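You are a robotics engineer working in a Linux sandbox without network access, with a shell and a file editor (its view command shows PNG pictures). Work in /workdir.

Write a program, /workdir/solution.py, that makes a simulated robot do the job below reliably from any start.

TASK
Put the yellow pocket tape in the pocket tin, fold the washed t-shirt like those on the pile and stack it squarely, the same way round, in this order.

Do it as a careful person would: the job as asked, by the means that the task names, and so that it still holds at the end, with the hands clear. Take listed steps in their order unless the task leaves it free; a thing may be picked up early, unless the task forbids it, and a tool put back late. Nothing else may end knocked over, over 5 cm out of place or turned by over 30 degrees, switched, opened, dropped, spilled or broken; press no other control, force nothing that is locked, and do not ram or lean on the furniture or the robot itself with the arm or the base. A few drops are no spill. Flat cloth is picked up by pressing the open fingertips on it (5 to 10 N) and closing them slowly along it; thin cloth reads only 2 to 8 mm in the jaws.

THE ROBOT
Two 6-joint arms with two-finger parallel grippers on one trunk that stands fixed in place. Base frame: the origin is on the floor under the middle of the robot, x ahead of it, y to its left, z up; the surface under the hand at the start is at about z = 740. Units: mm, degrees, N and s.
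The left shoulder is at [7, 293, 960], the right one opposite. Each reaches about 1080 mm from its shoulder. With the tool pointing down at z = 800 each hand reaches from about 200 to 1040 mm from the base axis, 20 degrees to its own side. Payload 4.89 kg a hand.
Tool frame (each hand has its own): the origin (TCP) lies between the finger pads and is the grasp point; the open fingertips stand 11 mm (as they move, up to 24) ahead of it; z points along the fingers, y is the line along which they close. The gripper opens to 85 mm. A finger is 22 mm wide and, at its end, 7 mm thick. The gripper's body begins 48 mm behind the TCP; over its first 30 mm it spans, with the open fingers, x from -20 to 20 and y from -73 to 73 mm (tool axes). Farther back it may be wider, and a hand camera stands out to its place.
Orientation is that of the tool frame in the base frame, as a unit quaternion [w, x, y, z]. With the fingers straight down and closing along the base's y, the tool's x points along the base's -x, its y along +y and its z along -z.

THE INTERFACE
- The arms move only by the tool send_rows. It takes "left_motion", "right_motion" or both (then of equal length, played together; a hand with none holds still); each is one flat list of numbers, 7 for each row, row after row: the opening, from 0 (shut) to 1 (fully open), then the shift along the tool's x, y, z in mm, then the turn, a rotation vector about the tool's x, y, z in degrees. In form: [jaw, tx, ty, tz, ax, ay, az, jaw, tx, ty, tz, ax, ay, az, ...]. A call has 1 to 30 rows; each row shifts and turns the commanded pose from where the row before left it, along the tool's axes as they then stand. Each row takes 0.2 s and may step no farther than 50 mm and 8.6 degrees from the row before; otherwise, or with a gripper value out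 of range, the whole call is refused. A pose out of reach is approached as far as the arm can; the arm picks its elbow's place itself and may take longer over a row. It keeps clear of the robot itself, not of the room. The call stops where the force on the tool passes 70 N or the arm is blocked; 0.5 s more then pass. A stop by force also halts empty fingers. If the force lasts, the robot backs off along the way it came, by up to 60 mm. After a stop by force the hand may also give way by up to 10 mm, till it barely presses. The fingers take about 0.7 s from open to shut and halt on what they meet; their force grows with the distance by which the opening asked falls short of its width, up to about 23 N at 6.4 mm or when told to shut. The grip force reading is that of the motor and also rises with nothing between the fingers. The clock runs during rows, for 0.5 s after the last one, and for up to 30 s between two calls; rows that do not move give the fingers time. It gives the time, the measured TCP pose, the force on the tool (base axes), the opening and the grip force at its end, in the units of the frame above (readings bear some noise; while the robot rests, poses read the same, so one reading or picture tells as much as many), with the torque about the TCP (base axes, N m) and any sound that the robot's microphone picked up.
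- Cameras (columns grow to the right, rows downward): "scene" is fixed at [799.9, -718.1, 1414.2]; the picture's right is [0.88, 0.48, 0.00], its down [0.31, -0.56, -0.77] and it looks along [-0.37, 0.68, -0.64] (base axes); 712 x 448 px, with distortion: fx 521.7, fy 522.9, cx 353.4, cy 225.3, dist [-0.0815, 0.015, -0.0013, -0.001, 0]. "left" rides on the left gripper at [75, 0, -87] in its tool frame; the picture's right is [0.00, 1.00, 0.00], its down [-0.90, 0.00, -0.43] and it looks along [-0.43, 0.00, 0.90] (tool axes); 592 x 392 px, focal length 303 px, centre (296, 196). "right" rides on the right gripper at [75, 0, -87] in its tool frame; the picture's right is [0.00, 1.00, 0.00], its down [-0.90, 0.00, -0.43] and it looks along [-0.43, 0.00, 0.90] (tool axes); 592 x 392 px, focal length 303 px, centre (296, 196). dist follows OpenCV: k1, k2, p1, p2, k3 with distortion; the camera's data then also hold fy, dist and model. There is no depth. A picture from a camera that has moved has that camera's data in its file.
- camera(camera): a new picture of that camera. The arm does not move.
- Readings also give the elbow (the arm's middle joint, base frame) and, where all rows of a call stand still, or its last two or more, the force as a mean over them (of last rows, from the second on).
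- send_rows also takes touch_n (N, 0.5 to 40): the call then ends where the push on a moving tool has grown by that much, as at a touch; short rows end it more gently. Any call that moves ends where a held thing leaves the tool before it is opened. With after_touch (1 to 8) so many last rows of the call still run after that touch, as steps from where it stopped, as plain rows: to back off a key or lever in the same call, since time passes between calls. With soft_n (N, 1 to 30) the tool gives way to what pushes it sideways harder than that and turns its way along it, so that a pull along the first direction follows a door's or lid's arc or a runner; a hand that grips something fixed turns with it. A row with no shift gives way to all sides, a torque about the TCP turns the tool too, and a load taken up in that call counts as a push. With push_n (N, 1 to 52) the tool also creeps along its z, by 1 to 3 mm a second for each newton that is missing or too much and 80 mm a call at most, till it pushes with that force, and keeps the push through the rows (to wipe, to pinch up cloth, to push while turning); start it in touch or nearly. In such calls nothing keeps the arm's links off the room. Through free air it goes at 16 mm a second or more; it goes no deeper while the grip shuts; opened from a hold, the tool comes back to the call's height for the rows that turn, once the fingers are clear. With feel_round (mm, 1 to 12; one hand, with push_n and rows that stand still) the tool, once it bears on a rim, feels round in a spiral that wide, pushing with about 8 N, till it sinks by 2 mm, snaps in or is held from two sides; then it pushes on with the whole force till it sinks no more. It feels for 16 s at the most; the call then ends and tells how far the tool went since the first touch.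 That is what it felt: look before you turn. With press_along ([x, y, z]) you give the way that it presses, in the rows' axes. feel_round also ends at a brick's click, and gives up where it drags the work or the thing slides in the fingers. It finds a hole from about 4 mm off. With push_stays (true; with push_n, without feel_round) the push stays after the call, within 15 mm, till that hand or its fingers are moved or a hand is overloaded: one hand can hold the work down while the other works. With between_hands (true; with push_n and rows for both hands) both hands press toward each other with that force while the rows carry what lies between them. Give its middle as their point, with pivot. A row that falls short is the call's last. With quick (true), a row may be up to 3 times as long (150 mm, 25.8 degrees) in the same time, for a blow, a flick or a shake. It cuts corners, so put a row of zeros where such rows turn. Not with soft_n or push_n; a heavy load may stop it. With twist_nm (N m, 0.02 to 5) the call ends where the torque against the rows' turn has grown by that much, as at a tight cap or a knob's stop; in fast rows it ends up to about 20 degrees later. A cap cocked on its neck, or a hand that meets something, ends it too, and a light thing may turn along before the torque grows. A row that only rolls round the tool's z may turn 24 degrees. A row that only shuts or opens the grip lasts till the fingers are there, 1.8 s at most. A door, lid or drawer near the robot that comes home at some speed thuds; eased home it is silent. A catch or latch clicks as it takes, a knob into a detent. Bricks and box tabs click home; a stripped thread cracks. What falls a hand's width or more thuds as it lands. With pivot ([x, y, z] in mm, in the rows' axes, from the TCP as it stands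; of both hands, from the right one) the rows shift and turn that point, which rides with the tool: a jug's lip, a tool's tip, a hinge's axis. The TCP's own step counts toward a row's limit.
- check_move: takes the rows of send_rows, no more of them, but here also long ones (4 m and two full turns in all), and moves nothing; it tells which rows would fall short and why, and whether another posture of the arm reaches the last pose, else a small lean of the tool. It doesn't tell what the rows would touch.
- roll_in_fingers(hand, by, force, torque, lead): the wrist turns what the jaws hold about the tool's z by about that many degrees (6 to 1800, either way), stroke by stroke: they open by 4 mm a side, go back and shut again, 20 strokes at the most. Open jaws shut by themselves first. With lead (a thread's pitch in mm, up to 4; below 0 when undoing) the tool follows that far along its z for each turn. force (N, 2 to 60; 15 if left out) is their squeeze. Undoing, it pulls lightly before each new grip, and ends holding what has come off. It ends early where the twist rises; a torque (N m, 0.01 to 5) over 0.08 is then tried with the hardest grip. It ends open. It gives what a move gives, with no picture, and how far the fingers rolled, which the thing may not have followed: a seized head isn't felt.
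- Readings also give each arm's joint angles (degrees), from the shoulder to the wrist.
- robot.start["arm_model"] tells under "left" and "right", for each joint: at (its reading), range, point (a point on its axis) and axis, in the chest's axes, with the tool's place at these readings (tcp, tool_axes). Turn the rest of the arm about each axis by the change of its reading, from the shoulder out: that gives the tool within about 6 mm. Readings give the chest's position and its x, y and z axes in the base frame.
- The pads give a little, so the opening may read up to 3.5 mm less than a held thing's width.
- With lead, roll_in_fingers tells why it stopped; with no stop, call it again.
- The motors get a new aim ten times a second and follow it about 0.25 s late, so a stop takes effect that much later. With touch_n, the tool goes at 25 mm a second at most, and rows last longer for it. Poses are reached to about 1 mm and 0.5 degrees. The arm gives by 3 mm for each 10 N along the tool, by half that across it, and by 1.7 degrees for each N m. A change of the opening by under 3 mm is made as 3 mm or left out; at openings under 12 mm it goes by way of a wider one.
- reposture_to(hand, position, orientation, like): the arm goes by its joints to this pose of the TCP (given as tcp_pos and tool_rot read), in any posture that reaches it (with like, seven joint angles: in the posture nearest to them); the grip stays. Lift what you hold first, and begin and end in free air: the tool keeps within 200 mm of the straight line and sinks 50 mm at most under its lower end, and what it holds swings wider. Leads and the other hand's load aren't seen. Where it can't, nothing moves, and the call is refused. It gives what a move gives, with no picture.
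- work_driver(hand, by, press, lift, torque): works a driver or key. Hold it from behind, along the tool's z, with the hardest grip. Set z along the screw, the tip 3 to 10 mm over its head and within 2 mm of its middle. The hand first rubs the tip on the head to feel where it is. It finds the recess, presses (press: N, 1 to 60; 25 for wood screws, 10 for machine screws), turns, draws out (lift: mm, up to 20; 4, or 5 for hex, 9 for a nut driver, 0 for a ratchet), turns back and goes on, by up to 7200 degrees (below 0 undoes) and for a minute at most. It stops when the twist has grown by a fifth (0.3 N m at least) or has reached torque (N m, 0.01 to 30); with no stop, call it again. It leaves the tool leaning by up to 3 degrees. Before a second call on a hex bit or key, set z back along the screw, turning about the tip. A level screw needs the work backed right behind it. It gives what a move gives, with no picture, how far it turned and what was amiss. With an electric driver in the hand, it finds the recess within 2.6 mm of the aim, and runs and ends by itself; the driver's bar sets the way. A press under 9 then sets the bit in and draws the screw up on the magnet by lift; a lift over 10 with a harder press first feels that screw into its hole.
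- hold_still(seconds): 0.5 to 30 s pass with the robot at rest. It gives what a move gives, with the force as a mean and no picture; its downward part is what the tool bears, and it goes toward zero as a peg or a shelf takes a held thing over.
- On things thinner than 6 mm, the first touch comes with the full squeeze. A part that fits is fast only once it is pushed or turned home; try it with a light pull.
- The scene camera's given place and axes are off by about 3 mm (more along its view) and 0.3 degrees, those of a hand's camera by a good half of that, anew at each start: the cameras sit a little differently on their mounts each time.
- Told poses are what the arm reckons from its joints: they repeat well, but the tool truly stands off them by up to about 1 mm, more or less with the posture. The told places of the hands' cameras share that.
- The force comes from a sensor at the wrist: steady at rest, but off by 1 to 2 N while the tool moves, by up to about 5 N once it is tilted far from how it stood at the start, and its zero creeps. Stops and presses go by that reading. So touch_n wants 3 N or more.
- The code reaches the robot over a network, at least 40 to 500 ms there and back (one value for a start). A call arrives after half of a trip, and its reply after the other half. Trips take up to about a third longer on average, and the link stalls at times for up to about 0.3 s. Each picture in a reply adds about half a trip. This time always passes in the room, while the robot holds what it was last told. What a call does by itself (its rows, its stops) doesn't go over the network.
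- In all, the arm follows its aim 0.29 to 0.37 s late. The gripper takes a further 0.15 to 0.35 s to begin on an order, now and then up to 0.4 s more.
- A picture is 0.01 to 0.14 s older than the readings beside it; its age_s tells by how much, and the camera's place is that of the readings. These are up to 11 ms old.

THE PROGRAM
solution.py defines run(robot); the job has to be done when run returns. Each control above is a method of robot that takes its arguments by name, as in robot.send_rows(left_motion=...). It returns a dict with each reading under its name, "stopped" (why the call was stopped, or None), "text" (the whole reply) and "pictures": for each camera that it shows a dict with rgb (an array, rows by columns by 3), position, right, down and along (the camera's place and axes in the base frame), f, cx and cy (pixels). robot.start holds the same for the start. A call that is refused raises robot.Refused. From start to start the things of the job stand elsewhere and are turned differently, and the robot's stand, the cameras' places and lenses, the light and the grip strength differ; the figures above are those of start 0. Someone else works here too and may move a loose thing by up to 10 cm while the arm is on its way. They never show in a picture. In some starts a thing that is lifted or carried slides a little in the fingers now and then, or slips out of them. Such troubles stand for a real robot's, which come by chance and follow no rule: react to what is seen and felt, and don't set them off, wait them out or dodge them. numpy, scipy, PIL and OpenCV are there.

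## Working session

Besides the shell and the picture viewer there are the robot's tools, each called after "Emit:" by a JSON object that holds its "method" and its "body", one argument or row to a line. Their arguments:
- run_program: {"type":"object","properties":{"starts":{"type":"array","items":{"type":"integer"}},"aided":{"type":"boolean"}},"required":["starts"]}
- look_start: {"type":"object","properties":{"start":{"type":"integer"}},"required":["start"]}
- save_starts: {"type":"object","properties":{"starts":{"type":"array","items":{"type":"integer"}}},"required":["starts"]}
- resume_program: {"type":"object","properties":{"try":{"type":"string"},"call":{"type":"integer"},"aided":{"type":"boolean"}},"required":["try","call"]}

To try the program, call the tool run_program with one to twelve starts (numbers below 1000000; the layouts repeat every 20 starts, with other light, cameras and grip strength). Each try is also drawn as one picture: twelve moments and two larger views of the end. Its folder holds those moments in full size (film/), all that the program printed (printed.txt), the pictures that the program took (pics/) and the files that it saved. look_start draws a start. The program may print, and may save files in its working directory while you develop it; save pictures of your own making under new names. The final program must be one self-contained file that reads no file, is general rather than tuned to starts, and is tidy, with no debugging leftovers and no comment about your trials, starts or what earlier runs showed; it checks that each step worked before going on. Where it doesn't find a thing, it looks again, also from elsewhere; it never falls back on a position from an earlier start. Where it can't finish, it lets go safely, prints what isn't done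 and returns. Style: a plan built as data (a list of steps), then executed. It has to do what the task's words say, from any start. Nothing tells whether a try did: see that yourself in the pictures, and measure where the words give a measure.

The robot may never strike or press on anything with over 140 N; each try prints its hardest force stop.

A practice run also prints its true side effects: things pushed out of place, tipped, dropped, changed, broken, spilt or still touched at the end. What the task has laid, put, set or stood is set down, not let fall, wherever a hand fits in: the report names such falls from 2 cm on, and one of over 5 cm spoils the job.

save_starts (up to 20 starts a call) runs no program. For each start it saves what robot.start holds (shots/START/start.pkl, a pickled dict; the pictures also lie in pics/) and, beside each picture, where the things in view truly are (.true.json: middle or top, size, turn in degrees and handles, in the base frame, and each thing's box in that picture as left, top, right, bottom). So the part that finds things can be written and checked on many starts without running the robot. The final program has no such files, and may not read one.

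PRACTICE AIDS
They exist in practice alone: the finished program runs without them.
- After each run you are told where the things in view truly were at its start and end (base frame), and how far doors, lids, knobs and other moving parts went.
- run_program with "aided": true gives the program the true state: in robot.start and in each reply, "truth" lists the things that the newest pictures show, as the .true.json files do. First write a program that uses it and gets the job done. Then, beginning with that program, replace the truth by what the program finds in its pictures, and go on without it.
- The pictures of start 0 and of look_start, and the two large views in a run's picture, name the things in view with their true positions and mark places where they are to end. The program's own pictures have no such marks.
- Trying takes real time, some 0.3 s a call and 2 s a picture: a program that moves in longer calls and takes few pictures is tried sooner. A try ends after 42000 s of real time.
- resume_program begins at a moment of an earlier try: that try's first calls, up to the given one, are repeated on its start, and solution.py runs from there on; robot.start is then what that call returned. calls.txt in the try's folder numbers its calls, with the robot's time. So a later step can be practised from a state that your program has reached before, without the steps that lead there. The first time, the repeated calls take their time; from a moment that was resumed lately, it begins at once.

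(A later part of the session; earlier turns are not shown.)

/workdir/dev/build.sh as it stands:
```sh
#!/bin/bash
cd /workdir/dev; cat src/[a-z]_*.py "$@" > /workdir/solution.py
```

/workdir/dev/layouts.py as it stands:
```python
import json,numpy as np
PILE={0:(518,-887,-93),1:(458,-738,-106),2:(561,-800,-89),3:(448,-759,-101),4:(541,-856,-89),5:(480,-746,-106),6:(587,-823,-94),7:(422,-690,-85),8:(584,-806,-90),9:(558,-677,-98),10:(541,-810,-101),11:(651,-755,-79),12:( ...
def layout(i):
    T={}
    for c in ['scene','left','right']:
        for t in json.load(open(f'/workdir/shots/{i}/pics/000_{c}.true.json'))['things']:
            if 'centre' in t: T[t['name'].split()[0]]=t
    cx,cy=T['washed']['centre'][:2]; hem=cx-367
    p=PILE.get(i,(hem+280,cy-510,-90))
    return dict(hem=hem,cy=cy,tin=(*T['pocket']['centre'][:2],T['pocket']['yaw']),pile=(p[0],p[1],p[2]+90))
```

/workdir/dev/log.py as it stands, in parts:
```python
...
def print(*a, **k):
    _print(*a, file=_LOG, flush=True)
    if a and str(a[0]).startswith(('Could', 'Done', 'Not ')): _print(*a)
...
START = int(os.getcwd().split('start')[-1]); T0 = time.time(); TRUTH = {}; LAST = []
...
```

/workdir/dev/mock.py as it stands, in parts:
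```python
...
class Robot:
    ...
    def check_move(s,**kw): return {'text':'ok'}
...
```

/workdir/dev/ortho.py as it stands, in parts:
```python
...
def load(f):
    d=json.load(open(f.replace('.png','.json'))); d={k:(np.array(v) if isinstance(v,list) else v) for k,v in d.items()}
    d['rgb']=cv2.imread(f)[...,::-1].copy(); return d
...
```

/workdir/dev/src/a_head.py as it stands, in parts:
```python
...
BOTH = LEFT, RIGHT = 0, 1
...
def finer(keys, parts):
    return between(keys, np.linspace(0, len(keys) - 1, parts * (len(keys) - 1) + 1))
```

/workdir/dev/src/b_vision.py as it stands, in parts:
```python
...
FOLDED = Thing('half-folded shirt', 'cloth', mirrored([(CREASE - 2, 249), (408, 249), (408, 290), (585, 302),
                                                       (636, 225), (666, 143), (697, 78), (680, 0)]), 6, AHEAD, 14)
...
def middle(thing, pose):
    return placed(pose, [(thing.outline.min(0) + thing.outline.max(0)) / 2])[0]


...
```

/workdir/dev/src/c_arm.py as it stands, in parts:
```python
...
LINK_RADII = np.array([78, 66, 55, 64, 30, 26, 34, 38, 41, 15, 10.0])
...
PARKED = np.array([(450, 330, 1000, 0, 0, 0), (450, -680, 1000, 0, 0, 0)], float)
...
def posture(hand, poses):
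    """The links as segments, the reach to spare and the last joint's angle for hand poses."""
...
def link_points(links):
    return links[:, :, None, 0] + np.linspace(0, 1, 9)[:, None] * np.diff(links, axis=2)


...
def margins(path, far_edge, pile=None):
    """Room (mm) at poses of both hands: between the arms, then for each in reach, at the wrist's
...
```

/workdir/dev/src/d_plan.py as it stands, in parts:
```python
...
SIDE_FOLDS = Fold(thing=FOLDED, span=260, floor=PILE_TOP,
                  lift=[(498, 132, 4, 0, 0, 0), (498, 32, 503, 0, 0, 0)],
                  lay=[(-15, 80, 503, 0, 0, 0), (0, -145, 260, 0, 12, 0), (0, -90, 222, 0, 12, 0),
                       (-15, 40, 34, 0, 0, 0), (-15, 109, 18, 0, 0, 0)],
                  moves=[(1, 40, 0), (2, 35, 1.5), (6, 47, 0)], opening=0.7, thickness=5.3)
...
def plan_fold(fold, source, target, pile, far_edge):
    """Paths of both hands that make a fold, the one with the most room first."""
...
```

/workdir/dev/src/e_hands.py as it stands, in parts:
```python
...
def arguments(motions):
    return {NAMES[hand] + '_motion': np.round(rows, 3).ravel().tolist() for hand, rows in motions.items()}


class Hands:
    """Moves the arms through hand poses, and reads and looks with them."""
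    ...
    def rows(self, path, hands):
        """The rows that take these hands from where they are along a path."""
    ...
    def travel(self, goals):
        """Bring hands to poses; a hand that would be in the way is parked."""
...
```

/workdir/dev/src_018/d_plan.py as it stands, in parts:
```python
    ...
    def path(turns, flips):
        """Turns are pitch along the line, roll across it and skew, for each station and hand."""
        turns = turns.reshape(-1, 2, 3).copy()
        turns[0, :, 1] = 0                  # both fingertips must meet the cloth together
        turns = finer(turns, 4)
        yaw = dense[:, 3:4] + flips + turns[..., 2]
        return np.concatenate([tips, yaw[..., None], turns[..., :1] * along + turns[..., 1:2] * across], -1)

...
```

```bash
cd /workdir; tail -n +81 runs/020_start1999/log.txt | cut -c1-330; echo; tail -n +81 runs/020_start1980/log.txt | cut -c1-330; grep -h "CHECK\|PLAN" runs/020_*/log.txt | cut -c1-150
```

```text
   found half-folded shirt [ 343.  -218.7    8.1] shift [ 0.1  0.9 -0.1] 
263.5 (2029) travel<approach<fold<fold_onto_pile      | [ 689  -36  890 -171   15    2] F[ 0  0 -1] w60.1 | [945  -1 889   8  18   2] F[ 1 -1  1] w59.2 
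   CHECK [ 18.5  25.   84.3 334.5 250.1  69.6  21.3 395.4 151.6 178.3 263.2] every row is in reach
   MOVED? 0 31 3.0
266.1 (2040) pinch<fold<fold_onto_pile                | [ 690  -36  780 -172   15    2] F[-1  0  0] w60.1 | [945   0 781   8  18   3] F[1 0 1] w59.2 
267.8 (2072) pinch<fold<fold_onto_pile                | [ 688  -37  749 -172   15    2] F[-1  0  0] w60.1 | [946   1 750   8  18   3] F[ 1 -1  2] w59.2 
277.8 (2734) grip<pinch<fold<fold_onto_pile           | [ 692  -36  746 -172   16    2] F[1 0 8] w5.5 | [950   2 746   8  19   3] F[ 0 -2  8] w7.3 
282.0 (3036) fold<fold_onto_pile                      | [ 704 -135 1238 -169    2  -39] F[ 3  1 -1] w5.3 | [ 964 -100 1237   13   33   38] F[ 1 -2  2] w6.4 
287.0 (3321) fold<fold_onto_pile                      | [ 249 -320 1301 -158    6  -20] F[ 1  1 -1] w5.3 | [ 489 -218 1303   24   -3    3] F[ 0 -1 -1] w6.4 
293.9 (3722) fold<fold_onto_pile                      | [ 260 -339  831 -157   -3   -5] F[ 2 -1  0] w5.3 | [ 504 -256  844   24   -2    5] F[0 0 1] w6.4 
   !! right hand out of reach, approached as far as the arm can: row 17 (row 17: the arm would meet the other arm; short by 25.0 mm and 0.0 degrees)
295.1 (3808) fold<fold_onto_pile                      | [ 260 -345  831 -157   -3   -6] F[2 1 1] w5.3 | [ 503 -251  836   23   -1    5] F[0 0 0] w6.4 
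   !! right hand out of reach, approached as far as the arm can: row 2 (row 2: the arm would meet the other arm; short by 11.0 mm and 0.0 degrees)
297.0 (3931) grip<release<fold<fold_onto_pile         | [ 260 -345  830 -157   -3   -6] F[0 0 0] w34.3 | [ 503 -251  836   23   -1    5] F[1 0 0] w34.3 
298.6 (4028) withdraw<release<fold<fold_onto_pile     | [ 261 -341  890 -157   -2   -6] F[0 0 0] w34.3 | [ 503 -254  895   23   -1    5] F[ 1 -1  0] w34.3 
Could not fold the sides under, onto the pile: an arm fell short of its aim.
303.3 (4071) travel<slide_pile<return_pile            | [418 213 982 -27  -1  -1] F[0 0 0] w34.3 | [ 460 -606  982    4    0    1] F[1 0 0] w84.7 
308.3 (4087) travel<slide_pile<return_pile            | [ 450  330 1001    0    0    0] F[0 0 0] w34.3 | [ 349 -173  853  -67    4   -9] F[-1  0  1] w84.7 
310.0 (4092) move<slide_pile<return_pile              | [ 347 -172  810  -67    4   -9] F[0 0 0] w84.7 
314.0 (4105) move<slide_pile<return_pile              | [ 348 -172  733  -67    4   -9] F[-1  0  1] w84.7 
315.4 (4112) move<slide_pile<return_pile              | [ 356 -194  733  -67    4   -9] F[0 0 0] w84.7 
321.8 (4303) move<slide_pile<return_pile              | [ 552 -683  734  -67    4   -9] F[-2  3  1] w85.1 
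323.0 (4320) move<slide_pile<return_pile              | [ 541 -662  734  -67    4   -9] F[-1  0  0] w84.7 
326.8 (4329) travel<look<find<see_pile<slide_pile<return_p | [ 451  329 1001    0    0    0] F[-1  0  0] w34.3 | [ 602 -854 1160  -67   -1    8] F[1 0 0] w84.7 
   found pile None shift None []
329.9 (4338) travel<look<find<see_pile<slide_pile<return_p | [ 450  330 1001    0    0    0] F[0 1 0] w34.3 | [ 588 -868 1177  -97    3   11] F[1 0 1] w84.7 
   found pile None shift None []
335.5 (4355) travel<look<find<see_pile<slide_pile<return_p | [ 450  330 1001    0    0    0] F[-1  1 -1] w34.3 | [ 621 -924 1178   23   -7   -9] F[0 0 0] w84.7 
   found pile None shift None []
339.3 (4364) travel<look<find<see_pile<slide_pile<return_p | [ 450  330 1001    0    0    0] F[-1  0  0] w34.3 | [ 647 -708 1175  -37   -9    7] F[1 0 0] w84.7 
   found pile None shift None []
Could not slide the pile back to its place: the pile is not to be seen.
342.8 (4374) travel<park                              | [ 450  330 1001    0    0    0] F[0 0 0] w34.3 | [ 449 -680 1001    0    0    0] F[ 0 -1  0] w84.7 
Not done: fold the sides under, onto the pile; check the stack.

225.1 (1967) travel<approach<fold<fold_onto_pile      | [ 603 -170  888   16   -6   -1] F[0 0 0] w60.1 | [ 853 -101  888   16   -8   -2] F[-1  0  0] w59.2 
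   CHECK [-30.7   4.5 310.8 393.4 251.2  93.8  23.4 421.4 139.9 179.9 304.2] left hand would fall short: row 12, 13 (row 12: the arm would meet the other arm; short by 32.0 mm and 4.0 degrees; no clear posture reaches the last pose from here) right hand would fall short: row 12, 13 (row 12: the arm would meet the other arm; shor
231.3 (1986) travel<approach<fold<fold_onto_pile      | [ 604 -171  890 -164   -1    0] F[0 0 1] w60.1 | [ 853 -100  890   16    0    0] F[0 0 0] w59.2 
   CHECK [-30.4  10.9 136.7 379.2 250.1  92.8  24.2 425.3 156.7 171.6 288.5] every row is in reach
   MOVED? 0 36 5.2
233.1 (1995) pinch<fold<fold_onto_pile                | [ 603 -172  777 -164   -1    0] F[0 0 1] w60.1 | [854 -98 777  16   0   0] F[-1  0  0] w59.2 
234.6 (2025) pinch<fold<fold_onto_pile                | [ 603 -172  747 -164   -1    0] F[1 0 1] w60.1 | [853 -99 747  16   0   0] F[0 0 0] w59.2 
244.0 (2679) grip<pinch<fold<fold_onto_pile           | [ 603 -171  744 -164   -1   -1] F[1 1 9] w7.8 | [854 -98 745  16   0   0] F[-1  2  7] w8.4 
248.3 (2991) fold<fold_onto_pile                      | [ 634 -267 1238 -164   22  -25] F[ 4  0 -2] w7.1 | [ 881 -196 1239   16   24   12] F[ 1 -1  0] w7.8 
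252.3 (3234) fold<fold_onto_pile                      | [ 257 -348 1303 -182    3  -27] F[ 1 -1 -2] w7.1 | [ 518 -357 1302   -2    2   -7] F[-1  1 -1] w7.8 
257.6 (3546) fold<fold_onto_pile                      | [ 263 -506 1127 -182   20  -31] F[ 3 -1 -1] w7.1 | [ 522 -524 1127   -2   14  -18] F[-1  1  0] w7.8 
   !! left hand out of reach, approached as far as the arm can: row 8 (row 8: the arm would meet the other arm; short by 32.0 mm and 2.0 degrees)
   !! right hand out of reach, approached as far as the arm can: row 8 (row 8: the arm would meet the other arm; short by 18.0 mm and 1.0 degrees)
259.3 (3658) fold<fold_onto_pile                      | [ 263 -506 1127 -182   20  -31] F[ 3 -1 -2] w7.1 | [ 523 -524 1125   -2   14  -18] F[-1  1  0] w7.8 
   !! left hand out of reach, approached as far as the arm can: row 1 (row 1: the arm would meet the other arm; short by 15.0 mm and 1.0 degrees)
260.7 (3744) grip<release<fold<fold_onto_pile         | [ 263 -506 1127 -182   20  -31] F[ 2 -1 -1] w34.1 | [ 523 -524 1125   -2   14  -18] F[0 1 1] w33.5 
261.6 (3787) withdraw<release<fold<fold_onto_pile     | [ 263 -506 1127 -182   20  -31] F[ 2 -1 -1] w34.1 | [ 523 -524 1125   -2   14  -18] F[0 1 1] w33.5 
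Could not fold the sides under, onto the pile: an arm fell short of its aim.
267.9 (3834) travel<slide_pile<return_pile            | [ 449  330 1000 -360    0    0] F[1 0 0] w34.1 | [ 369 -254  855  -91    0  -10] F[-1  0  0] w84.9 
269.4 (3839) move<slide_pile<return_pile              | [ 369 -253  809  -92    0  -10] F[-1  0  0] w84.9 
273.1 (3852) move<slide_pile<return_pile              | [ 369 -253  734  -92    0  -10] F[-1  0  0] w84.9 
274.5 (3856) move<slide_pile<return_pile              | [ 369 -277  734  -91   -1  -10] F[-1  1  0] w84.9 
280.2 (4154) move<slide_pile<return_pile              | [ 485 -735  736  -92    0  -10] F[-1  4  1] w85.2 
281.2 (4192) move<slide_pile<return_pile              | [ 489 -711  734  -92    0  -10] F[-1  0  0] w84.9 
284.9 (4202) travel<look<find<see_pile<slide_pile<return_p | [450 330 999   0   0   0] F[0 0 0] w34.1 | [ 516 -941 1156  -92    1   12] F[1 0 0] w84.9 
   found pile None shift None []
287.3 (4212) travel<look<find<see_pile<slide_pile<return_p | [450 330 999   0   0   0] F[1 0 0] w34.1 | [ 492 -934 1175 -122    6   10] F[1 0 0] w84.9 
   found pile None shift None []
292.4 (4226) travel<look<find<see_pile<slide_pile<return_p | [450 330 999   0   0   0] F[1 0 0] w34.1 | [ 531 -990 1182   -2   -7   -6] F[-1  1  0] w84.9 
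   found pile [ 499.3 -886.    -2.3] shift [-20.5   3.6  -0.5] []
295.8 (4238) travel<park                              | [ 450  330 1001    0    0    0] F[0 0 0] w34.1 | [ 450 -679 1000    0    0    0] F[0 0 0] w84.9 
Not done: fold the sides under, onto the pile; check the stack.
   PLAN half [ 782.8 -255.2] 16.0 spot [ 386.2 -435.9   -3.4] args (array([ 240.5, -336.9,    0.2]), array([587.8,  74.7,  31.6]), array([ 519.9, -884
   CHECK [245.8  25.  346.9 133.9 250.2 321.7  29.8 131.   24.9 207.4 343.4] every row is in reach
   CHECK [-30.7   4.7 310.8 384.2 251.2  93.9  24.3 422.1 137.6 170.8 306. ] left hand would fall short: row 12 (row 12: the arm would meet the other 
   CHECK [-35.    1.2 311.2 401.3 250.2  93.5  24.5 422.5 152.2 170.8 296.1] left hand would fall short: row 12 (row 12: the arm would meet the other 
   CHECK [-30.9   8.4 134.4 376.3 250.1  92.8  24.1 426.2 153.5 171.5 288.5] left hand would fall short: row 12 (row 12: the arm would meet the other 
   CHECK [-44.6   4.8 110.7 361.1 250.1  93.2  17.5 421.9 137.6 144.9 314.5] left hand would fall short: row 5, 12 (row 5: the arm would meet the othe
   CHECK [-33.4   3.7 128.3 363.7 250.9  92.7  22.4 419.9 139.4 164.2 299.9] left hand would fall short: row 12, 13 (row 12: the arm would meet the ot
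   CHECK [-37.8   9.2 311.  383.6 251.2  93.9  22.4 416.5 138.9 154.4 304.7] left hand would fall short: row 12 (row 12: the arm would meet the other 
   CHECK [-30.8   8.4 136.2 378.5 250.1  92.8  23.9 426.2 155.8 171.6 288.5] left hand would fall short: row 12, 13 (row 12: the arm would meet the ot
   CHECK [-35.2   1.1 311.2 403.3 250.1  93.5  24.5 423.  154.7 172.3 295.9] left hand would fall short: row 12 (row 12: the arm would meet the other 
   CHECK [-39.7   8.3 132.7 371.1 250.8  92.7  23.  421.7 140.2 170.6 299.5] left hand would fall short: row 12, 13 (row 12: the arm would meet the ot
   CHECK [-30.7   4.5 310.8 393.4 251.2  93.8  23.4 421.4 139.9 179.9 304.2] left hand would fall short: row 12, 13 (row 12: the arm would meet the ot
   CHECK [-30.4  10.9 136.7 379.2 250.1  92.8  24.2 425.3 156.7 171.6 288.5] every row is in reach
   PLAN half [ 863.3 -193.6] 8.0 spot [ 433.4 -379.5    0.8] args (array([ 340.1, -293.2,    0.3]), array([659.2, 160.8,  17.3]), array([ 542.3, -857.
   CHECK [235.5  24.9 145.3 146.5 251.3 425.4  24.9 179.3  88.3 244.1 443.3] every row is in reach
   CHECK [ 18.9  24.9  86.4 417.4 250.1 108.1  24.9 429.6 194.  163.1 288.4] every row is in reach
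   PLAN half [ 578.2 -117.4] -96.0 spot [ 507.8 -456.2   -4.2] args (array([ 283.6, -239.9,    0. ]), array([569.3, 149.6, -25.2]), array([ 584.6, -82
   CHECK [ 25.   24.9 141.9 253.1 250.3 385.7 150.2 194.2 432.4 208.4 142.7] every row is in reach
   CHECK [ 24.7  24.9 288.1 330.2 250.1 175.6  79.  208.1 356.8 232.8 403.7] every row is in reach
   PLAN half [647.  -21.2] -80.0 spot [ 569.5 -384.3   11.8] args (array([ 381.1, -190.8,    0.1]), array([663.3, 255.6, -31.9]), array([ 647.1, -756.
   CHECK [ 50.   24.9 168.6 328.4 250.2 482.9 125.4 213.8 429.7 232.3 159.5] every row is in reach
   CHECK [ 22.   24.9 288.5 398.  250.1 190.7  25.  229.1 351.9 245.9 416.2] every row is in reach
   PLAN half [ 606.6 -101.5] -88.0 spot [ 556.1 -452.9  -12.9] args (array([ 334.5, -342.3,    0.2]), array([550. , 149.9,   8.5]), array([ 648.9, -92
   CHECK [ 34.6  24.9 133.7 296.1 250.2 435.7 149.2 169.4 430.6 208.2 141.7] every row is in reach
   CHECK [ 24.9  23.8 303.5 370.4 250.3 238.3  25.7 228.6 359.3 250.1 469.4] every row is in reach
   PLAN half [ 849.3 -145.6] 8.0 spot [ 419.3 -341.5   20.9] args (array([ 284.4, -239.2,    0.1]), array([522.7,  89.7,  27.5]), array([ 604.6, -827.
   CHECK [235.4  24.9 305.5  97.5 251.2 386.1  24.9 275.   43.3 220.6 386.9] every row is in reach
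   CHECK [-10.4  25.   86.8 376.6 250.1  66.    7.6 422.1 154.5 179.5 263.8] left hand would fall short: row 12, 15 (row 12: the arm would meet the ot
   CHECK [-19.   13.  242.6 413.6 250.2  66.8  16.6 404.5 153.9 158.2 246.7] left hand would fall short: row 12, 13 (row 12: the arm would meet the ot
   CHECK [-29.4   5.   95.3 354.1 250.1  61.3  21.6 392.7 151.1 148.  242.2] left hand would fall short: row 12, 13, 20, 21 (row 12: the arm would mee
   CHECK [-34.5   4.5 236.5 387.4 250.1  63.8  20.7 399.7 150.8 173.9 256.9] left hand would fall short: row 12, 13, 19, 20, 21, 22 (row 12: the arm w
   CHECK [ 18.   25.   85.9 341.6 250.1  61.1  22.4 393.8 146.7 134.4 232.7] right hand would fall short: row 21, 22, 23, 24, 25 (row 21: the arm woul
   CHECK [ -8.5  31.1  84.9 376.3 250.1  66.   11.6 421.9 154.6 179.4 263.7] left hand would fall short: row 16 (row 16: the arm would meet the other 
   CHECK [ -8.1  26.6 240.5 405.4 250.1  62.4  16.7 407.9 139.5 128.2 227.2] left hand would fall short: row 15 (row 15: the arm would meet the other 
   CHECK [ 18.5  25.   84.3 334.5 250.1  69.6  21.3 395.4 151.6 178.3 263.2] every row is in reach
   PLAN half [598.6 -69.5] -88.0 spot [ 513.3 -465.2  -15.5] args (array([ 235.3, -191.2,    0.1]), array([534.6, 205. ,  -1.3]), array([ 457.2, -740.
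   CHECK [ 40.8  24.9 149.4 203.8 250.1 336.9 179.6 204.1 430.3 194.8 134.6] every row is in reach
   CHECK [ 25.   25.  298.6 278.2 250.1 196.4  46.  217.4 266.2 233.4 407.9] every row is in reach
   PLAN half [658.4 -20.6] -72.0 spot [ 436.2 -429.2    5.1] args (array([ 236.3, -189. ,    0.1]), array([486.4, 229.7, -35.5]), array([ 422.8, -691.
   CHECK [ 85.1  24.9  41.2 144.  250.2 338.2 232.3 205.  429.4 195.4 156.8] every row is in reach
   CHECK [ 24.3  24.9 288.7 270.4 250.1 103.5  25.  257.8 190.2 188.  306.2] every row is in reach
   PLAN half [ 875.3 -193.6] 8.0 spot [ 439.  -430.1    0.6] args (array([ 336.7, -289.3,   -0. ]), array([569.2,  30.7, -10.7]), array([ 581.3, -808.
   CHECK [235.7  24.9 146.7 133.4 251.8 437.4  24.9 180.1  75.8 242.1 438.7] every row is in reach
   CHECK [ 13.9  24.6  51.1 401.7 250.1 119.7  20.9 426.  177.6 167.2 302.5] every row is in reach
   PLAN half [628.6 -37.5] -88.0 spot [ 586.6 -418.5  -10.8] args (array([ 284.9, -244.9,   -0.1]), array([538.4, 256.7, -27.8]), array([ 539.1, -816.
   CHECK [ 25.4  24.9 144.5 224.  250.2 387.4 197.7 191.5 431.5 222.6 161.7] every row is in reach
   CHECK [ 25.4  24.7 285.9 291.  250.1 251.6  18.8 208.9 284.2 250.1 480.9] every row is in reach
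   PLAN half [ 837.3 -161.6] 8.0 spot [ 433.4 -429.8    2.9] args (array([ 287.3, -288.3,   -0.2]), array([537.7, 161.6,  32. ]), array([ 479. , -807.
   CHECK [208.8  25.  149.5 107.6 250.8 390.1  25.  278.8  51.1 224.6 388.8] every row is in reach
   CHECK [ -8.8  19.  295.4 422.8 250.1 105.9   8.5 430.8 160.7 163.1 290.5] every row is in reach
   PLAN half [ 826.  -172.9] 24.0 spot [ 437.8 -420.     1.4] args (array([ 333.6, -189.8,    0. ]), array([565.8, 153.7,  17.7]), array([ 606.9, -776
   CHECK [258.   25.  310.9 223.5 250.1 346.9  24.9 132.   84.3 239.6 435.7] every row is in reach
   CHECK [ 15.7  25.  147.6 445.8 250.1 133.3  24.  433.9 217.8 194.9 327.1] every row is in reach
```

```bash
cd /workdir/dev; cat kin.py | head -60; python -c "
import pickle;s=pickle.load(open('/workdir/shots/0/start.pkl','rb'));import pprint;pprint.pprint(s['arm_model'],width=200,compact=True)"; ls ../runs | sed 's/_.*//' | uniq -c; for f in e*.py x*.py; do echo $f; head -3 $f | cut -c1-150; done
```

```text
# ---- arm model (vectorised over poses)
UP = np.array([0, 0, 1.0])
RADII = np.array([60, 60, 50, 55, 38, 40, 40, 42, 22, 18, 24.0])
def skeleton(hand, p, M):
    m = np.array([1, 1 if hand == 'right' else -1, 1.0])
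    base = np.array([60, -420, 960.0]); T = np.atleast_2d(p) * m - base
    M = M.reshape(-1, 3, 3)
    x, y, z = (M[:, :, k] * m for k in range(3))
    W = T - 242 * z
    rad = np.hypot(W[:, 0], W[:, 1])
    q1 = np.arctan2(W[:, 1], W[:, 0]) - np.arcsin(np.minimum(1, 134 / rad))
    a = np.stack([np.cos(q1), np.sin(q1), 0 * q1], 1); l = np.cross(UP, a)
    e = np.cross(z, l); sing = np.linalg.norm(e, axis=1); e /= sing[:, None]
    V = W - 100 * e; rho, h = (V * a).sum(1), V[:, 2]; D = np.hypot(rho, h)
    up = (np.arctan2(h, rho) + np.arccos(np.clip((425 ** 2 + D ** 2 - 392 ** 2) / (2 * 425 * D), -1, 1)))[:, None]
    E = 425 * (np.cos(up) * a + np.sin(up) * UP); O = 0 * a
    caps = [(O - 100 * UP, O + 20 * UP), (38 * l, 158 * l), (138 * l, E + 138 * l), (E + 27 * l, E + 147 * l),
            (E + 7 * l, V - 127 * l), (V - 147 * l, V - 7 * l), (V - 10 * e, W + 10 * e), (W - 20 * z, T - 90 * z),
            (T - 60 * z - 45 * y, T - 60 * z + 45 * y), (T - 60 * z, T + 10 * z), (T - 100 * z - 50 * x, T - 95 * z + 78 * x)]
    C = (np.array(caps) + base) * m          # capsule, end, pose, xyz
    q6 = np.degrees(np.arctan2((np.cross(-e, x) * z).sum(1), (-e * x).sum(1)))
    return C.transpose(2, 0, 1, 3), np.minimum(816.5 - D, np.minimum(D - 125, rad - 150)), q6, sing

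def gaps(A, B):
    t = np.linspace(0, 1, 9)[:, None]
    P = A[:, :, None, 0] + t * (A[:, :, None, 1] - A[:, :, None, 0])       # pose, cap, t, 3
    d = (B[:, :, 1] - B[:, :, 0])[:, None, None]
    v = P[:, :, :, None] - B[:, None, None, :, 0]
    u = np.clip((v * d).sum(-1) / (d * d).sum(-1), 0, 1)
    return (np.linalg.norm(v - u[..., None] * d, axis=-1).min(2) - RADII[:, None] - RADII).min((1, 2))

def margins(pl, Ml, pr, Mr):
    a, b = skeleton('left', pl, Ml), skeleton('right', pr, Mr)
    return np.stack([gaps(a[0], b[0]), a[1], b[1]], 1), a[2], b[2]

def grip_rot(theta, pitch, roll, flip=False):
    """closing across a line of direction theta; fingertips pitched along it (+ = forward), rolled to its left (+)"""
    theta, pitch, roll = np.broadcast_arrays(theta, pitch, roll)
    R = Rot.from_euler('ZXY', np.stack([theta, roll, -pitch], -1), degrees=True)
    return R * Rot.from_euler('z', 180 if flip else 0, degrees=True) * DOWN
def unit(deg):
    a = np.radians(deg); return np.stack([np.cos(a), np.sin(a), 0 * a], -1)
{'left': {'at': [22.78, 30.41, 0.0, 75.64, 106.02, 90.06, 22.77],
          'axis': [[0.0, 0.0, -1.0], [0.3871, 0.922, 0.0], [0.0, 0.0, 0.0], [0.3871, 0.922, 0.0], [-0.3871, -0.922, 0.0], [0.922, -0.3871, -0.0006], [0.0002, -0.0012, 1.0]],
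          'point': [[60.0, 420.0, 0.0], [6.6, 292.8, 0.0], [6.6, 292.8, 0.0], [255.6, 330.3, 366.5], [603.0, 184.4, 258.1], [553.8, 67.3, 258.1], [646.0, 28.7, 158.1]],
          'range': [[-170.0, 170.0], [-95.0, 112.0], [0.0, 0.0], [2.0, 164.0], [-66.0, 273.0], [-170.0, 170.0], [-175.0, 175.0]],
          'slides': [False, False, False, False, False, False, False],
          'tcp': [646.0, 28.9, 16.0],
          'tool_axes': [[-1.0, 0.0001, 0.0002], [0.0001, 1.0, 0.0012], [-0.0002, 0.0012, -1.0]]},
 'right': {'at': [-25.42, 1.72, 0.0, 110.28, 112.02, 89.96, -25.4],
           'axis': [[0.0, 0.0, 1.0], [0.4293, 0.9032, 0.0], [0.0, 0.0, 0.0], [0.4293, 0.9032, 0.0], [-0.4293, -0.9032, 0.0], [-0.9032, 0.4293, -0.0005], [0.0007, 0.0004, -1.0]],
           'point': [[60.0, -420.0, 0.0], [119.2, -295.4, 0.0], [119.2, -295.4, 0.0], [74.5, -419.1, 424.8], [402.8, -575.2, 278.0], [457.3, -460.5, 278.0], [547.7, -503.3, 178.0]],
           'range': [[-170.0, 170.0], [-95.0, 112.0], [0.0, 0.0], [2.0, 164.0], [-66.0, 273.0], [-170.0, 170.0], [-175.0, 175.0]],
           'slides': [False, False, False, False, False, False, False],
           'tcp': [547.8, -503.3, 36.0],
           'tool_axes': [[-1.0, 0.0004, -0.0007], [0.0004, 1.0, 0.0004], [0.0007, 0.0004, -1.0]]}}
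      1 002
      1 003
      1 004
      2 005
     12 006
      6 007
      8 008
     12 009
      6 010
      3 011
      4 012
      6 013
      1 014
      1 015
      1 016
      1 017
      6 018
     12 019
     12 020
e1.py

def run(robot):
    b = Bot(robot)
e2.py

def run(robot):
    b = Bot(robot)
e3.py

def run(robot):
    b = Bot(robot)
e4.py

def run(robot):
    b = Bot(robot)
e5.py

def run(robot):
    b = Bot(robot)
e6.py

VAR = {(288, 157): dict(roll=0, roll2=0, how='T1', op=1.0), (292, 149): dict(roll=-25, roll2=25, how='T1', op=0.5),
       (269, 178): dict(roll=0, roll2=25, how='hang'), (322, 275): dict(roll=-25, roll2=25, how='drag'),
e7.py
def piles(b, tag):
    b.pic('right'); print(tag, [(t['centre'], t['yaw'], t['tilt']) for t in b.truth('folded')])
def shove(b, c, ph, side, dist, lean, step):
x1.py
def push_test(job):
    global PUSH_SHARE
    job.see_pile(); home = job.pile
x2.py
DEV_PICS = 1
def side_folds(t, r, left_taper=0, right_taper=0):
    dL, dR = 150 - t, 148 - r
x3.py
def run(robot):
    import re
    rng = np.random.default_rng(START); hands = Hands(robot); hands.travel(dict(enumerate(PARKED))); out = []
x4.py
STATE = {1: ([767.4, 442.6, -85.], [469., -404.5, -15.4], 995), 2: ([874.4, 444.5, -90.4], [503.3, -443.2, 1.], 1045),
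         4: ([357., -88.7, -14.2], [490.6, -492.7, 2.2], 1095), 6: ([833.9, 461.9, -89.8], [507.9, -414.7, -3.7], 1045),
         14: ([392.6, 95.8, -29.9], [508., -442.2, 6.], 1100), 16: ([903.8, 459.7, -99.], [543.8, -394.2, -4.7], 1095)}
x5.py
def option_c(sf=330, t=133, r=133, side=1, turn=0):
    dL, dR = 150 - t + 9, 148 - r
    first = Fold(430, [(sf, 0, 2, -90, 0), (sf, 0, 405, -90, 0)], [(695, 0, 380, -90, 10), (sf + 25, 0, 35, -90, 10), (sf + 5, 0, 12, -90, 10)], [(1, 
x6.py
def option_c(sf=330, t=137, r=137, inset=35):
    dL, dR = 150 - t + 9, 148 - r
    first = Fold(430, [(sf, 0, 2, -90, 0), (sf, 0, 405, -90, 0)], [(695, 0, 380, -90, 10), (sf + 25, 0, 35, -90, 10), (sf + 5, 0, 12, -90, 10)], [(1, 
x7.py
LABEL = 'ABC'[START // 20 % 3]
if LABEL == 'B': SIDE_FOLDS = SIDE_FOLDS._replace(moves=[(1, 40, 0), (2, 35, 1.5), (4, 25, 0), (6, 25, 0)])
```

```bash
cd /workdir/dev; cat > t9.py <<'E'
import sys,pickle,time
exec(''.join(open(f'/workdir/dev/src/{f}.py').read() for f in ('a_head','b_vision','c_arm','d_plan')))
np.set_printoptions(linewidth=220,suppress=True,precision=0)
def pairs(path):
    A,B=[posture(h,path[:,h])[0] for h in BOTH]
    way=np.diff(B,axis=2)[:,None,None,:,0]; off=link_points(A)[:,:,:,None]-B[:,None,None,:,0]
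    part=np.clip((off*way).sum(-1)/(way*way).sum(-1),0,1)
    d=np.linalg.norm(off-part[...,None]*way,axis=-1).min(2)-LINK_RADII[:,None]-LINK_RADII
    return [(int(x.min()),*map(int,np.unravel_index(x.argmin(),x.shape))) for x in d]
if __name__=='__main__':
  for src,spot,far in (((286.1,-397.5,16),(386.2,-435.9,-3.4),995),((287.1,-394.4,15.6),(399.6,-432.1,-1.8),995),((343,-218.7,8.1),(414.5,-337.1,23.2),1045)):
    spot=np.array(spot); P=plan_fold(SIDE_FOLDS,np.array(src),spot,spot,far)
    for p in P: print(margins(p,far,spot).min(0))
    p=P[0]; pr=pairs(p)
    for i in range(0,len(p),2): print(i,p[i,0],p[i,1],pr[i])
E
OMP_NUM_THREADS=1 python t9.py; cat x3.py; cat opt.py | head -40
```

```text
[ 18.  22. 136. 378. 250.  83.  27.  25. 429. 156. 165. 280.  27.]
[-38.   6. 128. 364. 250.  84.  27.  20. 419. 140. 174. 287.  27.]
[-33.  11. 313. 403. 250.  84.  27.  24. 429. 155. 184. 291.  27.]
[-43.  15. 313. 398. 250.  85.  27.  20. 417. 140. 165. 295.  27.]
0 [ 603. -169.  744. -164.   -2.   -1.] [853. -98. 744.  16.   0.   0.] (46, 7, 4)
2 [ 617. -217.  994. -164.   11.  -13.] [ 867. -146.  994.   16.   12.    6.] (40, 7, 6)
4 [ 631. -265. 1243. -164.   23.  -25.] [ 881. -194. 1243.   16.   24.   12.] (39, 7, 6)
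6 [ 437. -307. 1273. -174.   13.  -26.] [ 695. -278. 1273.    6.   14.    3.] (69, 7, 6)
8 [ 246. -347. 1303. -184.    4.  -24.] [ 506. -363. 1303.   -3.    2.   -3.] (43, 10, 3)
10 [ 247. -460. 1178. -184.    2.  -31.] [ 507. -476. 1184.   -3.    7.  -12.] (55, 7, 4)
12 [ 248. -573. 1054. -183.    1.  -38.] [ 507. -588. 1066.   -3.   12.  -21.] (33, 6, 2)
14 [ 249. -545. 1035. -183.   -3.  -32.] [ 509. -561. 1047.   -3.    6.  -14.] (37, 6, 2)
16 [ 251. -518. 1016. -183.   -7.  -26.] [ 511. -533. 1028.   -3.    0.   -7.] (40, 6, 2)
18 [ 247. -453.  925. -183.   -8.  -17.] [ 507. -468.  931.   -3.   -2.   -5.] (36, 6, 2)
20 [ 244. -387.  834. -183.   -9.   -9.] [ 503. -403.  834.   -3.   -5.   -2.] (39, 7, 6)
22 [ 246. -353.  826. -183.   -6.   -5.] [ 505. -368.  826.   -3.   -2.   -2.] (39, 10, 1)
24 [ 248. -318.  818. -183.   -3.   -1.] [ 507. -334.  818.   -3.    1.   -1.] (39, 10, 1)
[-32.   2. 311. 385. 251.  94.  27.  24. 421. 138. 168. 306.  27.]
[-35.   1. 311. 401. 250.  94.  27.  24. 423. 152. 171. 296.  27.]
[-31.   8. 135. 376. 250.  93.  27.  24. 426. 154. 172. 289.  27.]
[-46.   6. 110. 361. 250.  93.  27.  16. 423. 138. 147. 315.  27.]
0 [ 606. -168.  744.   16.   -9.   -3.] [856. -98. 744.  16.  -7.  -2.] (44, 7, 6)
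2 [ 619. -216.  994.   16.    8.  -13.] [ 870. -147.  994.   16.    9.    4.] (45, 7, 6)
4 [ 633. -265. 1243.   17.   25.  -24.] [ 883. -195. 1243.   16.   25.   11.] (39, 7, 6)
6 [ 444. -306. 1273.    7.   12.  -34.] [ 702. -275. 1273.    7.   16.   -7.] (53, 7, 6)
8 [ 257. -348. 1303.   -3.   -3.  -41.] [ 517. -356. 1303.   -2.    4.  -22.] (41, 8, 4)
10 [ 261. -460. 1178.   -2.   19.  -35.] [ 521. -468. 1184.   -2.   15.  -23.] (32, 7, 4)
12 [ 265. -573. 1054.   -2.   42.  -29.] [ 525. -581. 1066.   -2.   27.  -25.] (-1, 6, 2)
14 [ 266. -545. 1035.   -2.    7.  -30.] [ 526. -554. 1047.   -2.    9.  -16.] (17, 6, 2)
16 [ 267. -518. 1016.   -2.  -27.  -31.] [ 527. -526. 1028.   -2.   -9.   -7.] (37, 7, 6)
18 [ 261. -453.  925.   -1.  -19.  -18.] [ 521. -461.  931.   -2.  -12.   -5.] (35, 7, 6)
20 [ 256. -388.  834.   -1.  -10.   -6.] [ 516. -396.  834.   -2.  -15.   -3.] (37, 6, 2)
22 [ 257. -353.  826.   -1.  -10.   -2.] [ 517. -361.  826.   -2.  -11.   -3.] (38, 10, 1)
24 [ 258. -319.  818.   -2.  -10.    2.] [ 518. -327.  818.   -2.   -6.   -4.] (39, 7, 6)
[ 22.  25.  83. 342. 250.  66.  27.  22. 394. 150. 163. 253.  27.]
[ -9.  33.  84. 376. 250.  66.  27.  12. 422. 154. 179. 264.  27.]
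[-16.  17. 242. 407. 250.  66.  27.  14. 424. 152. 156. 246.  27.]
[-75.  25. 246. 267. 250.  69.  27.   2. 390. 142. 175. 260.  27.]
0 [ 689.  -36.  744. -172.   15.    2.] [946.   0. 744.   8.  19.   3.] (37, 10, 6)
2 [ 696.  -86.  994. -172.   11.  -17.] [953. -49. 994.  10.  25.  23.] (37, 8, 6)
4 [ 703. -135. 1243. -171.    7.  -37.] [ 960.  -99. 1243.   12.   32.   43.] (73, 8, 6)
6 [ 475. -228. 1273. -164.    8.  -28.] [ 726. -158. 1273.   18.   12.   25.] (77, 8, 6)
8 [ 250. -321. 1303. -158.    7.  -20.] [ 489. -218. 1303.   24.   -2.    3.] (40, 8, 4)
10 [ 301. -421. 1178. -157.   10.  -25.] [ 540. -319. 1184.   24.   -2.    4.] (41, 6, 3)
12 [ 352. -522. 1054. -157.   13.  -30.] [ 591. -419. 1066.   23.   -2.    6.] (40, 6, 2)
14 [ 341. -496. 1035. -157.   11.  -26.] [ 580. -394. 1047.   23.   -3.    5.] (40, 6, 2)
16 [ 330. -471. 1016. -157.   10.  -22.] [ 569. -369. 1028.   23.   -5.    3.] (39, 7, 4)
18 [ 298. -414.  925. -157.    6.  -14.] [ 537. -312.  931.   23.   -1.    5.] (44, 7, 4)
20 [ 265. -357.  834. -157.    2.   -6.] [ 504. -255.  834.   23.    3.    7.] (39, 4, 6)
22 [ 252. -326.  826. -157.    2.   -4.] [ 491. -223.  826.   23.    3.    6.] (39, 4, 6)
24 [ 238. -294.  818. -157.    2.   -3.] [ 477. -192.  818.   23.    3.    5.] (40, 4, 6)
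def run(robot):
    import re
    rng = np.random.default_rng(START); hands = Hands(robot); hands.travel(dict(enumerate(PARKED))); out = []
    ALL = sum([pickle.load(open(f'/workdir/dev/p{i}.pkl', 'rb')) for i in (0, 1)], [])
    S = np.concatenate([np.r_[P, P[:3], P[:3], above(P[:1], 60), above(P[:1], 120)] for P in ALL])
    G = margins(S, 2000)[:, 0]; body = START % 3 == 0
    S = S[S[..., 0].min(1) < 330] if body else S[G < 70]
    sc = np.array([40, 40, 25, 6, 12, 12])
    while len(out) < 300:
        p0 = S[rng.integers(len(S))]
        if body:
            d = rng.normal(0, .6, (2, 6)) * sc; h = p0[:, 0].argmin(); d[1 - h] = 0; d[h, 0] = -130; d[h, 2] = abs(d[h, 2])
            p = p0 + d; q = p0.copy(); q[h, 0] += 40
            if margins(finer([q, p], 6), 2000)[:, 0].min() < 20:
                p[1 - h] = q[1 - h] = PARKED[1 - h] + [100, 300 * (1 if h else -1), 0, 0, 0, 0]
            if margins(finer([q, p], 6), 2000)[:, 0].min() < 20: continue
        else:
            C = p0 + rng.normal(0, 1, (60, 2, 6)) * sc * rng.uniform(.5, 1.6); C[..., 2] = np.maximum(C[..., 2], 742); m = margins(C, 2000)
            a = (m[:, 1:].min(1) > 5) & (m[:, 0] < -15) & (m[:, 0] > -45); b = (m[:, 1:].min(1) > 5) & (m[:, 0] > 50)
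            if not a.any() or not b.any(): continue
            p = C[a][0]; q = C[b][np.argmin(np.abs((C[b] - p) / sc).sum((1, 2)))]
        for pre in ([[PARKED[0], (PARKED[1] + q[1]) / 2], [PARKED[0], q[1]], [(PARKED[0] + q[0]) / 2, q[1]]], [[(PARKED[0] + q[0]) / 2, PARKED[1]], [q[0], PARKED[1]], [q[0], (PARKED[1] + q[1]) / 2]]):
            path = np.concatenate([[hands.poses], pre, finer([q, p], 26)]); m = margins(finer(path[:5], 8), 2000)
            if m.min() > 0 and m[:, 0].min() > 40: break
        else: continue
        mo = {}
        for h in BOTH:
            tcp, turn = tool_frame(path[:, h]); back = turn[:-1].inv()
            mo[NAMES[h] + '_motion'] = np.round(np.c_[np.full(30, .5), back.apply(np.diff(tcp, axis=0)), (back * turn[1:]).as_rotvec(degrees=True)], 3).ravel().tolist()
        try: text = robot.check_move(**mo)['text']
        except robot.Refused as e: print('refused', e); continue
        out.append((path, text))
    pickle.dump(out, open('gaps.pkl', 'wb')); print('Done', len(out))
exec(open('dev/lib.py').read()); exec(open('dev/kin.py').read()); exec(open('dev/layouts.py').read())
from scipy.optimize import minimize
def rect(c,ang,a,b):
    u,n=unit(ang)[:2],unit(ang+90)[:2]; return np.array([c+i*a/2*u+j*b/2*n for i,j in((1,1),(-1,1),(-1,-1),(1,-1))])
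def sep(P,Q):
    best=-1e9
    for A,B in((P,Q),(Q,P)):
        for k in range(4):
            d=A[(k+1)%4]-A[k]; n=np.array([d[1],-d[0]])/np.linalg.norm(d); best=max(best,((B-A[k])@n).min())
    return best
def keys(v,L):
    x,y,th,pL,pR=v[:5]; r=v[5:13].reshape(4,2); mid=v[13:16]
    c=np.array([x,y,0]); n=unit(th+90)
    c0=np.array([L['hem']+333,L['cy']+143,0])
    K=np.array([[*c0[:2],0,0,0,0],[*(c0+c+111*n)[:2]/2+mid[:2],230,th/2+mid[2],*r[0]],[*(c+111*n)[:2],545,th,*r[1]],[*(c-143*n)[:2],286,th,*r[2]],[*(c+143*n)[:2],25,th,*r[3]]])
    t=np.array([0,.25,.5,1,1.5,2,2.5,3,3.5,4]); K=np.stack([np.interp(t,np.arange(5),K[:,k]) for k in range(6)],1)
    C=K[:,:3]+[0,0,746]; C[:,2]=np.maximum(C[:,2],766); u=unit(K[:,3])
    return C-303*u,grip_rot(K[:,3],pL,K[:,4],FLIP).as_matrix(),C+302*u,grip_rot(K[:,3],pR,K[:,5]).as_matrix()
def report(v,L):
    m,ql,qr=margins(*keys(v,L)); x,y,th=v[:3]
    S=rect(np.array([x,y]),th,690,290)
    room=[sep(S,rect(np.array(L['tin'][:2]),L['tin'][2],130,100)),sep(S,rect(np.array(L['pile'][:2]),L['pile'][2],385,305)),S[:,0].min()-L['hem']+35,L['hem']+762-S[:,0].max()]
    c=np.array([x,y,766]); n=unit(th+90)
    mc=margins(c+113*n,grip_rot(th+90,v[16],0,True).as_matrix(),c-113*n,grip_rot(th+90,v[17],0).as_matrix())[0]
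    return m,np.array(room),mc,ql,qr
def cost(v,L):
    m,room,mc,ql,qr=report(v,L)
    pen=lambda a,t:(np.maximum(0,t-a)**2).sum()
    return pen(m,30)+pen(mc,30)+pen(room,25)+0.1*(v[3:5]**2).sum()+0.02*(v[5:13]**2).sum()+0.002*(v[13:15]**2).sum()+.02*v[15]**2+0.1*(v[16:]**2).sum()
import sys
FLIP=sys.argv[1]=='1'
for i in [0,17,8,4,12,19,11,13,1,6,15]:
    L=layout(i); best=None
    for th in (-25,-55):
        v=np.r_[L['hem']+380,L['cy']+50,th,0,15,np.zeros(13)]
        t=time.time(); r=minimize(cost,v,args=(L,),method='BFGS',options=dict(maxiter=60,eps=0.05))
        if best is None or r.fun<best.fun: best=r
    v=best.x; m,room,mc,ql,qr=report(v,L)
    print(i,L['hem'],L['cy'],'cost %.0f'%best.fun,np.round(v[:5]-[L['hem'],L['cy'],0,0,0]),'roll',np.round(v[5:13]),'mid',np.round(v[13:16]),'xp',np.round(v[16:]),'\n    m',np.round(m.min(0)),m.argmin(0),'room',np.round(room),'cross',np.round(mc[0]),'q6',np.round(ql[[0,5,7,9]]),'%.1fs'%(time.time()-t))
```

```bash
cd /workdir/dev; grep -l gaps.pkl *.py; ls ../runs/*/gaps.pkl; for f in $(grep -l gaps.pkl t*.py); do echo "== $f"; cat $f; done; cat gen.py
```

```text
t.py
t2.py
x3.py
../runs/011_start1/gaps.pkl
../runs/011_start2/gaps.pkl
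../runs/011_start3/gaps.pkl
../runs/012_start1/gaps.pkl
../runs/012_start2/gaps.pkl
../runs/012_start3/gaps.pkl
../runs/012_start4/gaps.pkl
== t.py
import pickle,re,collections
exec(''.join(open(f'/workdir/dev/src/{f}.py').read() for f in ('a_head','b_vision','c_arm','d_plan')))
np.set_printoptions(linewidth=200,suppress=True,precision=0)
def gaps(first,second):
    points = first[:, :, None, 0] + np.linspace(0, 1, 41)[:, None] * np.diff(first, axis=2)
    way = np.diff(second, axis=2)[:, None, None, :, 0]
    offset = points[:, :, :, None] - second[:, None, None, :, 0]
    part = np.clip((offset * way).sum(-1) / (way * way).sum(-1), 0, 1)
    distance = np.linalg.norm(offset - part[..., None] * way, axis=-1).min(2)
    return (distance - LINK_RADII[:, None] - LINK_RADII)
D=sum([pickle.load(open(f'/workdir/runs/011_start{k}/gaps.pkl','rb')) for k in (1,2,3)],[])
by=collections.defaultdict(list); other=collections.Counter(); B=[]; free=[]
for path,text in D:
    m=re.findall(r'row (\d+): ([^;)]*)',text)
    if not m: other['none']+=1; free.append(path[-1]); i=30
    else:
        i,why=min((int(a),b) for a,b in m)
        if 'other arm' not in why or i<=4: other[(why,i<=4)]+=1; continue
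        B.append((path[i-1]+path[i])/2)
    P=((path[i-1]+path[i])/2)[None]; G=gaps(*[posture(h,P[:,h])[0] for h in BOTH])[0]; j=G.argmin()
    by[(int(j//11),int(j%11),bool(m))].append(G.min())
print(other)
for k in sorted(by): print(k,len(by[k]),np.percentile(by[k],[0,25,50,75,100]))
pickle.dump((np.array(B),np.array(free)),open('bound.pkl','wb'))
== t2.py
import pickle,re,collections,glob
src=''.join(open(f'/workdir/dev/src/{f}.py').read() for f in ('a_head','b_vision','c_arm','d_plan'))
i=src.index("    links = [(0 * out"); j=src.index("    twist = np.degrees")
src=src[:i]+'''    p = PAR
    up = (elbow / UPPER_ARM)
    links = [(0 * out - 100 * UP, 0 * out + p[19] * UP), (p[0] * side, p[1] * side),
             (p[2] * side, elbow + p[20] * side), (elbow + p[3] * side, elbow + p[4] * side),
             (elbow + p[5] * side, end + p[6] * side), (end + p[7] * side, end + p[8] * side),
             (end + p[9] * last, wrist + p[10] * last), (wrist + p[11] * z, tcp + p[12] * z),
             (tcp + p[13] * z - p[14] * y, tcp + p[13] * z + p[14] * y), (tcp - 60 * z, tcp + p[15] * z),
             (tcp - 100 * z + p[16] * x, tcp + p[17] * z + p[18] * x)]
'''+src[j:]
exec(src)
np.set_printoptions(linewidth=200,suppress=True,precision=0)
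B=[];F=[];BB=[];FB=[]
for f in glob.glob('/workdir/runs/01[12]_start*/gaps.pkl'):
  for path,text in pickle.load(open(f,'rb')):
    m=[(int(a),b,NAMES.index(h)) for h,a,b in re.findall(r'(left|right) hand[^\n]*?\(row (\d+): ([^;)]*)',text)]
    if not m: F.append(path[-1]); continue
    i,why,h=min(m)
    if i<=4: continue
    if 'other arm' in why: B.append((path[i-1]+path[i])/2)
    elif 'body' in why: BB.append(((path[i-1]+path[i])/2,h))
B=np.array(B);F=np.array(F); print(len(B),len(F),len(BB))
pickle.dump((B,F,BB),open('bound.pkl','wb'))
P0=np.array([38,168,141,27,193,7,-124,-141,-7,-31,9,-33,-87,-40,40,15,-68,-88,94.,20,141]); R0=LINK_RADII.copy()
def res(v,show=False):
    global PAR,LINK_RADII
    PAR=v[:21]; LINK_RADII=v[21:]
    g=lambda X:link_gap(posture(0,X[:,0])[0],posture(1,X[:,1])[0])
    gb=g(B); gf=g(F)
    if show: print('boundary',np.percentile(gb,[0,5,25,50,75,95,99,100]),'free',np.percentile(gf,[0,5,25,50])); return gb
    return np.r_[gb*np.where(gb>0,2,1),0.7*np.minimum(gf,0),0.4*(v-np.r_[P0,R0])]
res(np.r_[P0,R0],1)
r=least_squares(res,np.r_[P0,R0],x_scale=10,diff_step=0.01,max_nfev=25); print(r.x[:21],r.x[21:]); gb=res(r.x,1)
for P in ([[341,-67,863,0,-4,0],[913,-116,876,0,5,0]],[[366,-139,786,-3,-21,1],[972,-176,784,-3,23,-2]],[[428,-38,864,0,3,0],[935,-161,908,0,13,0]],[[369,-33,842,0,-3,0],[972,-37,835,0,23,0]],[[266,-38,860,0,0,0],[870,-38,860,0,0,0]],[[382,-233,825,77,20,-3],[332,-449,823,77,3,1]]):
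    print(margins(np.array([P],float),1100)[0,0])
def gaps(first,second):
    points = first[:, :, None, 0] + np.linspace(0, 1, 41)[:, None] * np.diff(first, axis=2)
    way = np.diff(second, axis=2)[:, None, None, :, 0]
    offset = points[:, :, :, None] - second[:, None, None, :, 0]
    part = np.clip((offset * way).sum(-1) / (way * way).sum(-1), 0, 1)
    distance = np.linalg.norm(offset - part[..., None] * way, axis=-1).min(2)
    return (distance - LINK_RADII[:, None] - LINK_RADII)
G=gaps(posture(0,B[:,0])[0],posture(1,B[:,1])[0]).reshape(len(B),-1); j=G.argmin(1)
for k in np.unique(j):
    if (j==k).sum()>4: print(k//11,k%11,(j==k).sum(),np.percentile(G.min(1)[j==k],[0,25,50,75,100]))
import sys,pickle,time
exec(''.join(open(f'/workdir/dev/src/{f}.py').read() for f in ('a_head','b_vision','c_arm','d_plan')))
from layouts import layout
_pf=plan_fold; ALL=[]
def plan_fold(*a):
    r=_pf(*a); ALL.append(r[0]); return r
for k in map(int,sys.argv[2:]):
    L=layout(k)
    try: plan_layout(np.array([L['hem'],L['cy'],0.]),np.array(L['tin'],float),np.array(L['pile'],float),800,Edges(L['hem']-38,L['hem']+752,L['cy']+735))
    except Trouble as e: print(k,e)
pickle.dump(ALL,open(sys.argv[1],'wb'))
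```

```bash
cd /workdir/dev; cat > gen2.py <<'E'
import sys,pickle,time
exec(''.join(open(f'/workdir/dev/src/{f}.py').read() for f in ('a_head','b_vision','c_arm','d_plan')))
g=np.random.default_rng(int(sys.argv[1])); ALL=[]
for n in range(70):
    spot=np.array([g.uniform(385,520),g.uniform(-490,-150),g.uniform(-18,24)])
    h=g.choice([8,16,24,-88,-80]); m=np.array([g.uniform(760,860),g.uniform(-200,-100)]) if h>0 else np.array([g.uniform(580,660),g.uniform(-110,-10)])
    src=np.r_[m-middle(FOLDED,(0,0,h)),h]
    for p in plan_fold(SIDE_FOLDS,src,spot,spot,1100)[:2]:
        if margins(p,1100).min()>-25: ALL.append(p)
pickle.dump(ALL,open(f'q{sys.argv[1]}.pkl','wb')); print(len(ALL))
E
time (OMP_NUM_THREADS=1 python gen2.py 0 & OMP_NUM_THREADS=1 python gen2.py 1; wait)
cat > x8.py <<'E'
def run(robot):
    rng = np.random.default_rng(START); hands = Hands(robot); hands.travel(dict(enumerate(PARKED))); out = []
    ALL = sum([pickle.load(open(f'/workdir/dev/q{i}.pkl', 'rb')) for i in (0, 1)], [])
    sc = np.array([30, 30, 25, 6, 10, 10]); t0 = time.time()
    while len(out) < 600 and time.time() - t0 < 1500:
        P = ALL[rng.integers(len(ALL))]; i = rng.integers(0, len(P)) if rng.random() < .25 else rng.integers(8, len(P)); p0 = P[i]
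        C = p0 + rng.normal(0, 1, (80, 2, 6)) * sc * rng.uniform(.4, 1.5); C[..., 2] = np.maximum(C[..., 2], 742); m = margins(C, 2000)
        a = (m[:, 1:].min(1) > 5) & (m[:, 0] < -35) & (m[:, 0] > -70); b = (m[:, 1:].min(1) > 5) & (m[:, 0] > 32)
        if not a.any() or not b.any(): continue
        p = C[a][rng.integers(a.sum())]; q = C[b][np.argmin(np.abs((C[b] - p) / sc).sum((1, 2)))]
        for pre in ([[PARKED[0], (PARKED[1] + q[1]) / 2], [PARKED[0], q[1]], [(PARKED[0] + q[0]) / 2, q[1]]], [[(PARKED[0] + q[0]) / 2, PARKED[1]], [q[0], PARKED[1]], [q[0], (PARKED[1] + q[1]) / 2]],
                    [(PARKED + P[8]) / 2, P[8], (P[8] + q) / 2]):
            path = np.concatenate([[hands.poses], pre, finer([q, p], 26)]); m = margins(path[:5], 2000)
            if m.min() > 0 and m[:, 0].min() > 25: break
        else: continue
        try: text = robot.check_move(**arguments(hands.rows(path[1:], BOTH)))['text']
        except robot.Refused as e: print('refused', e); continue
        out.append((path, text))
    pickle.dump(out, open('gaps.pkl', 'wb')); print('Done', len(out))
E
./build.sh log.py x8.py
```

```text
138
135
real	7m11.958s
user	10m13.308s
sys	0m33.131s
```

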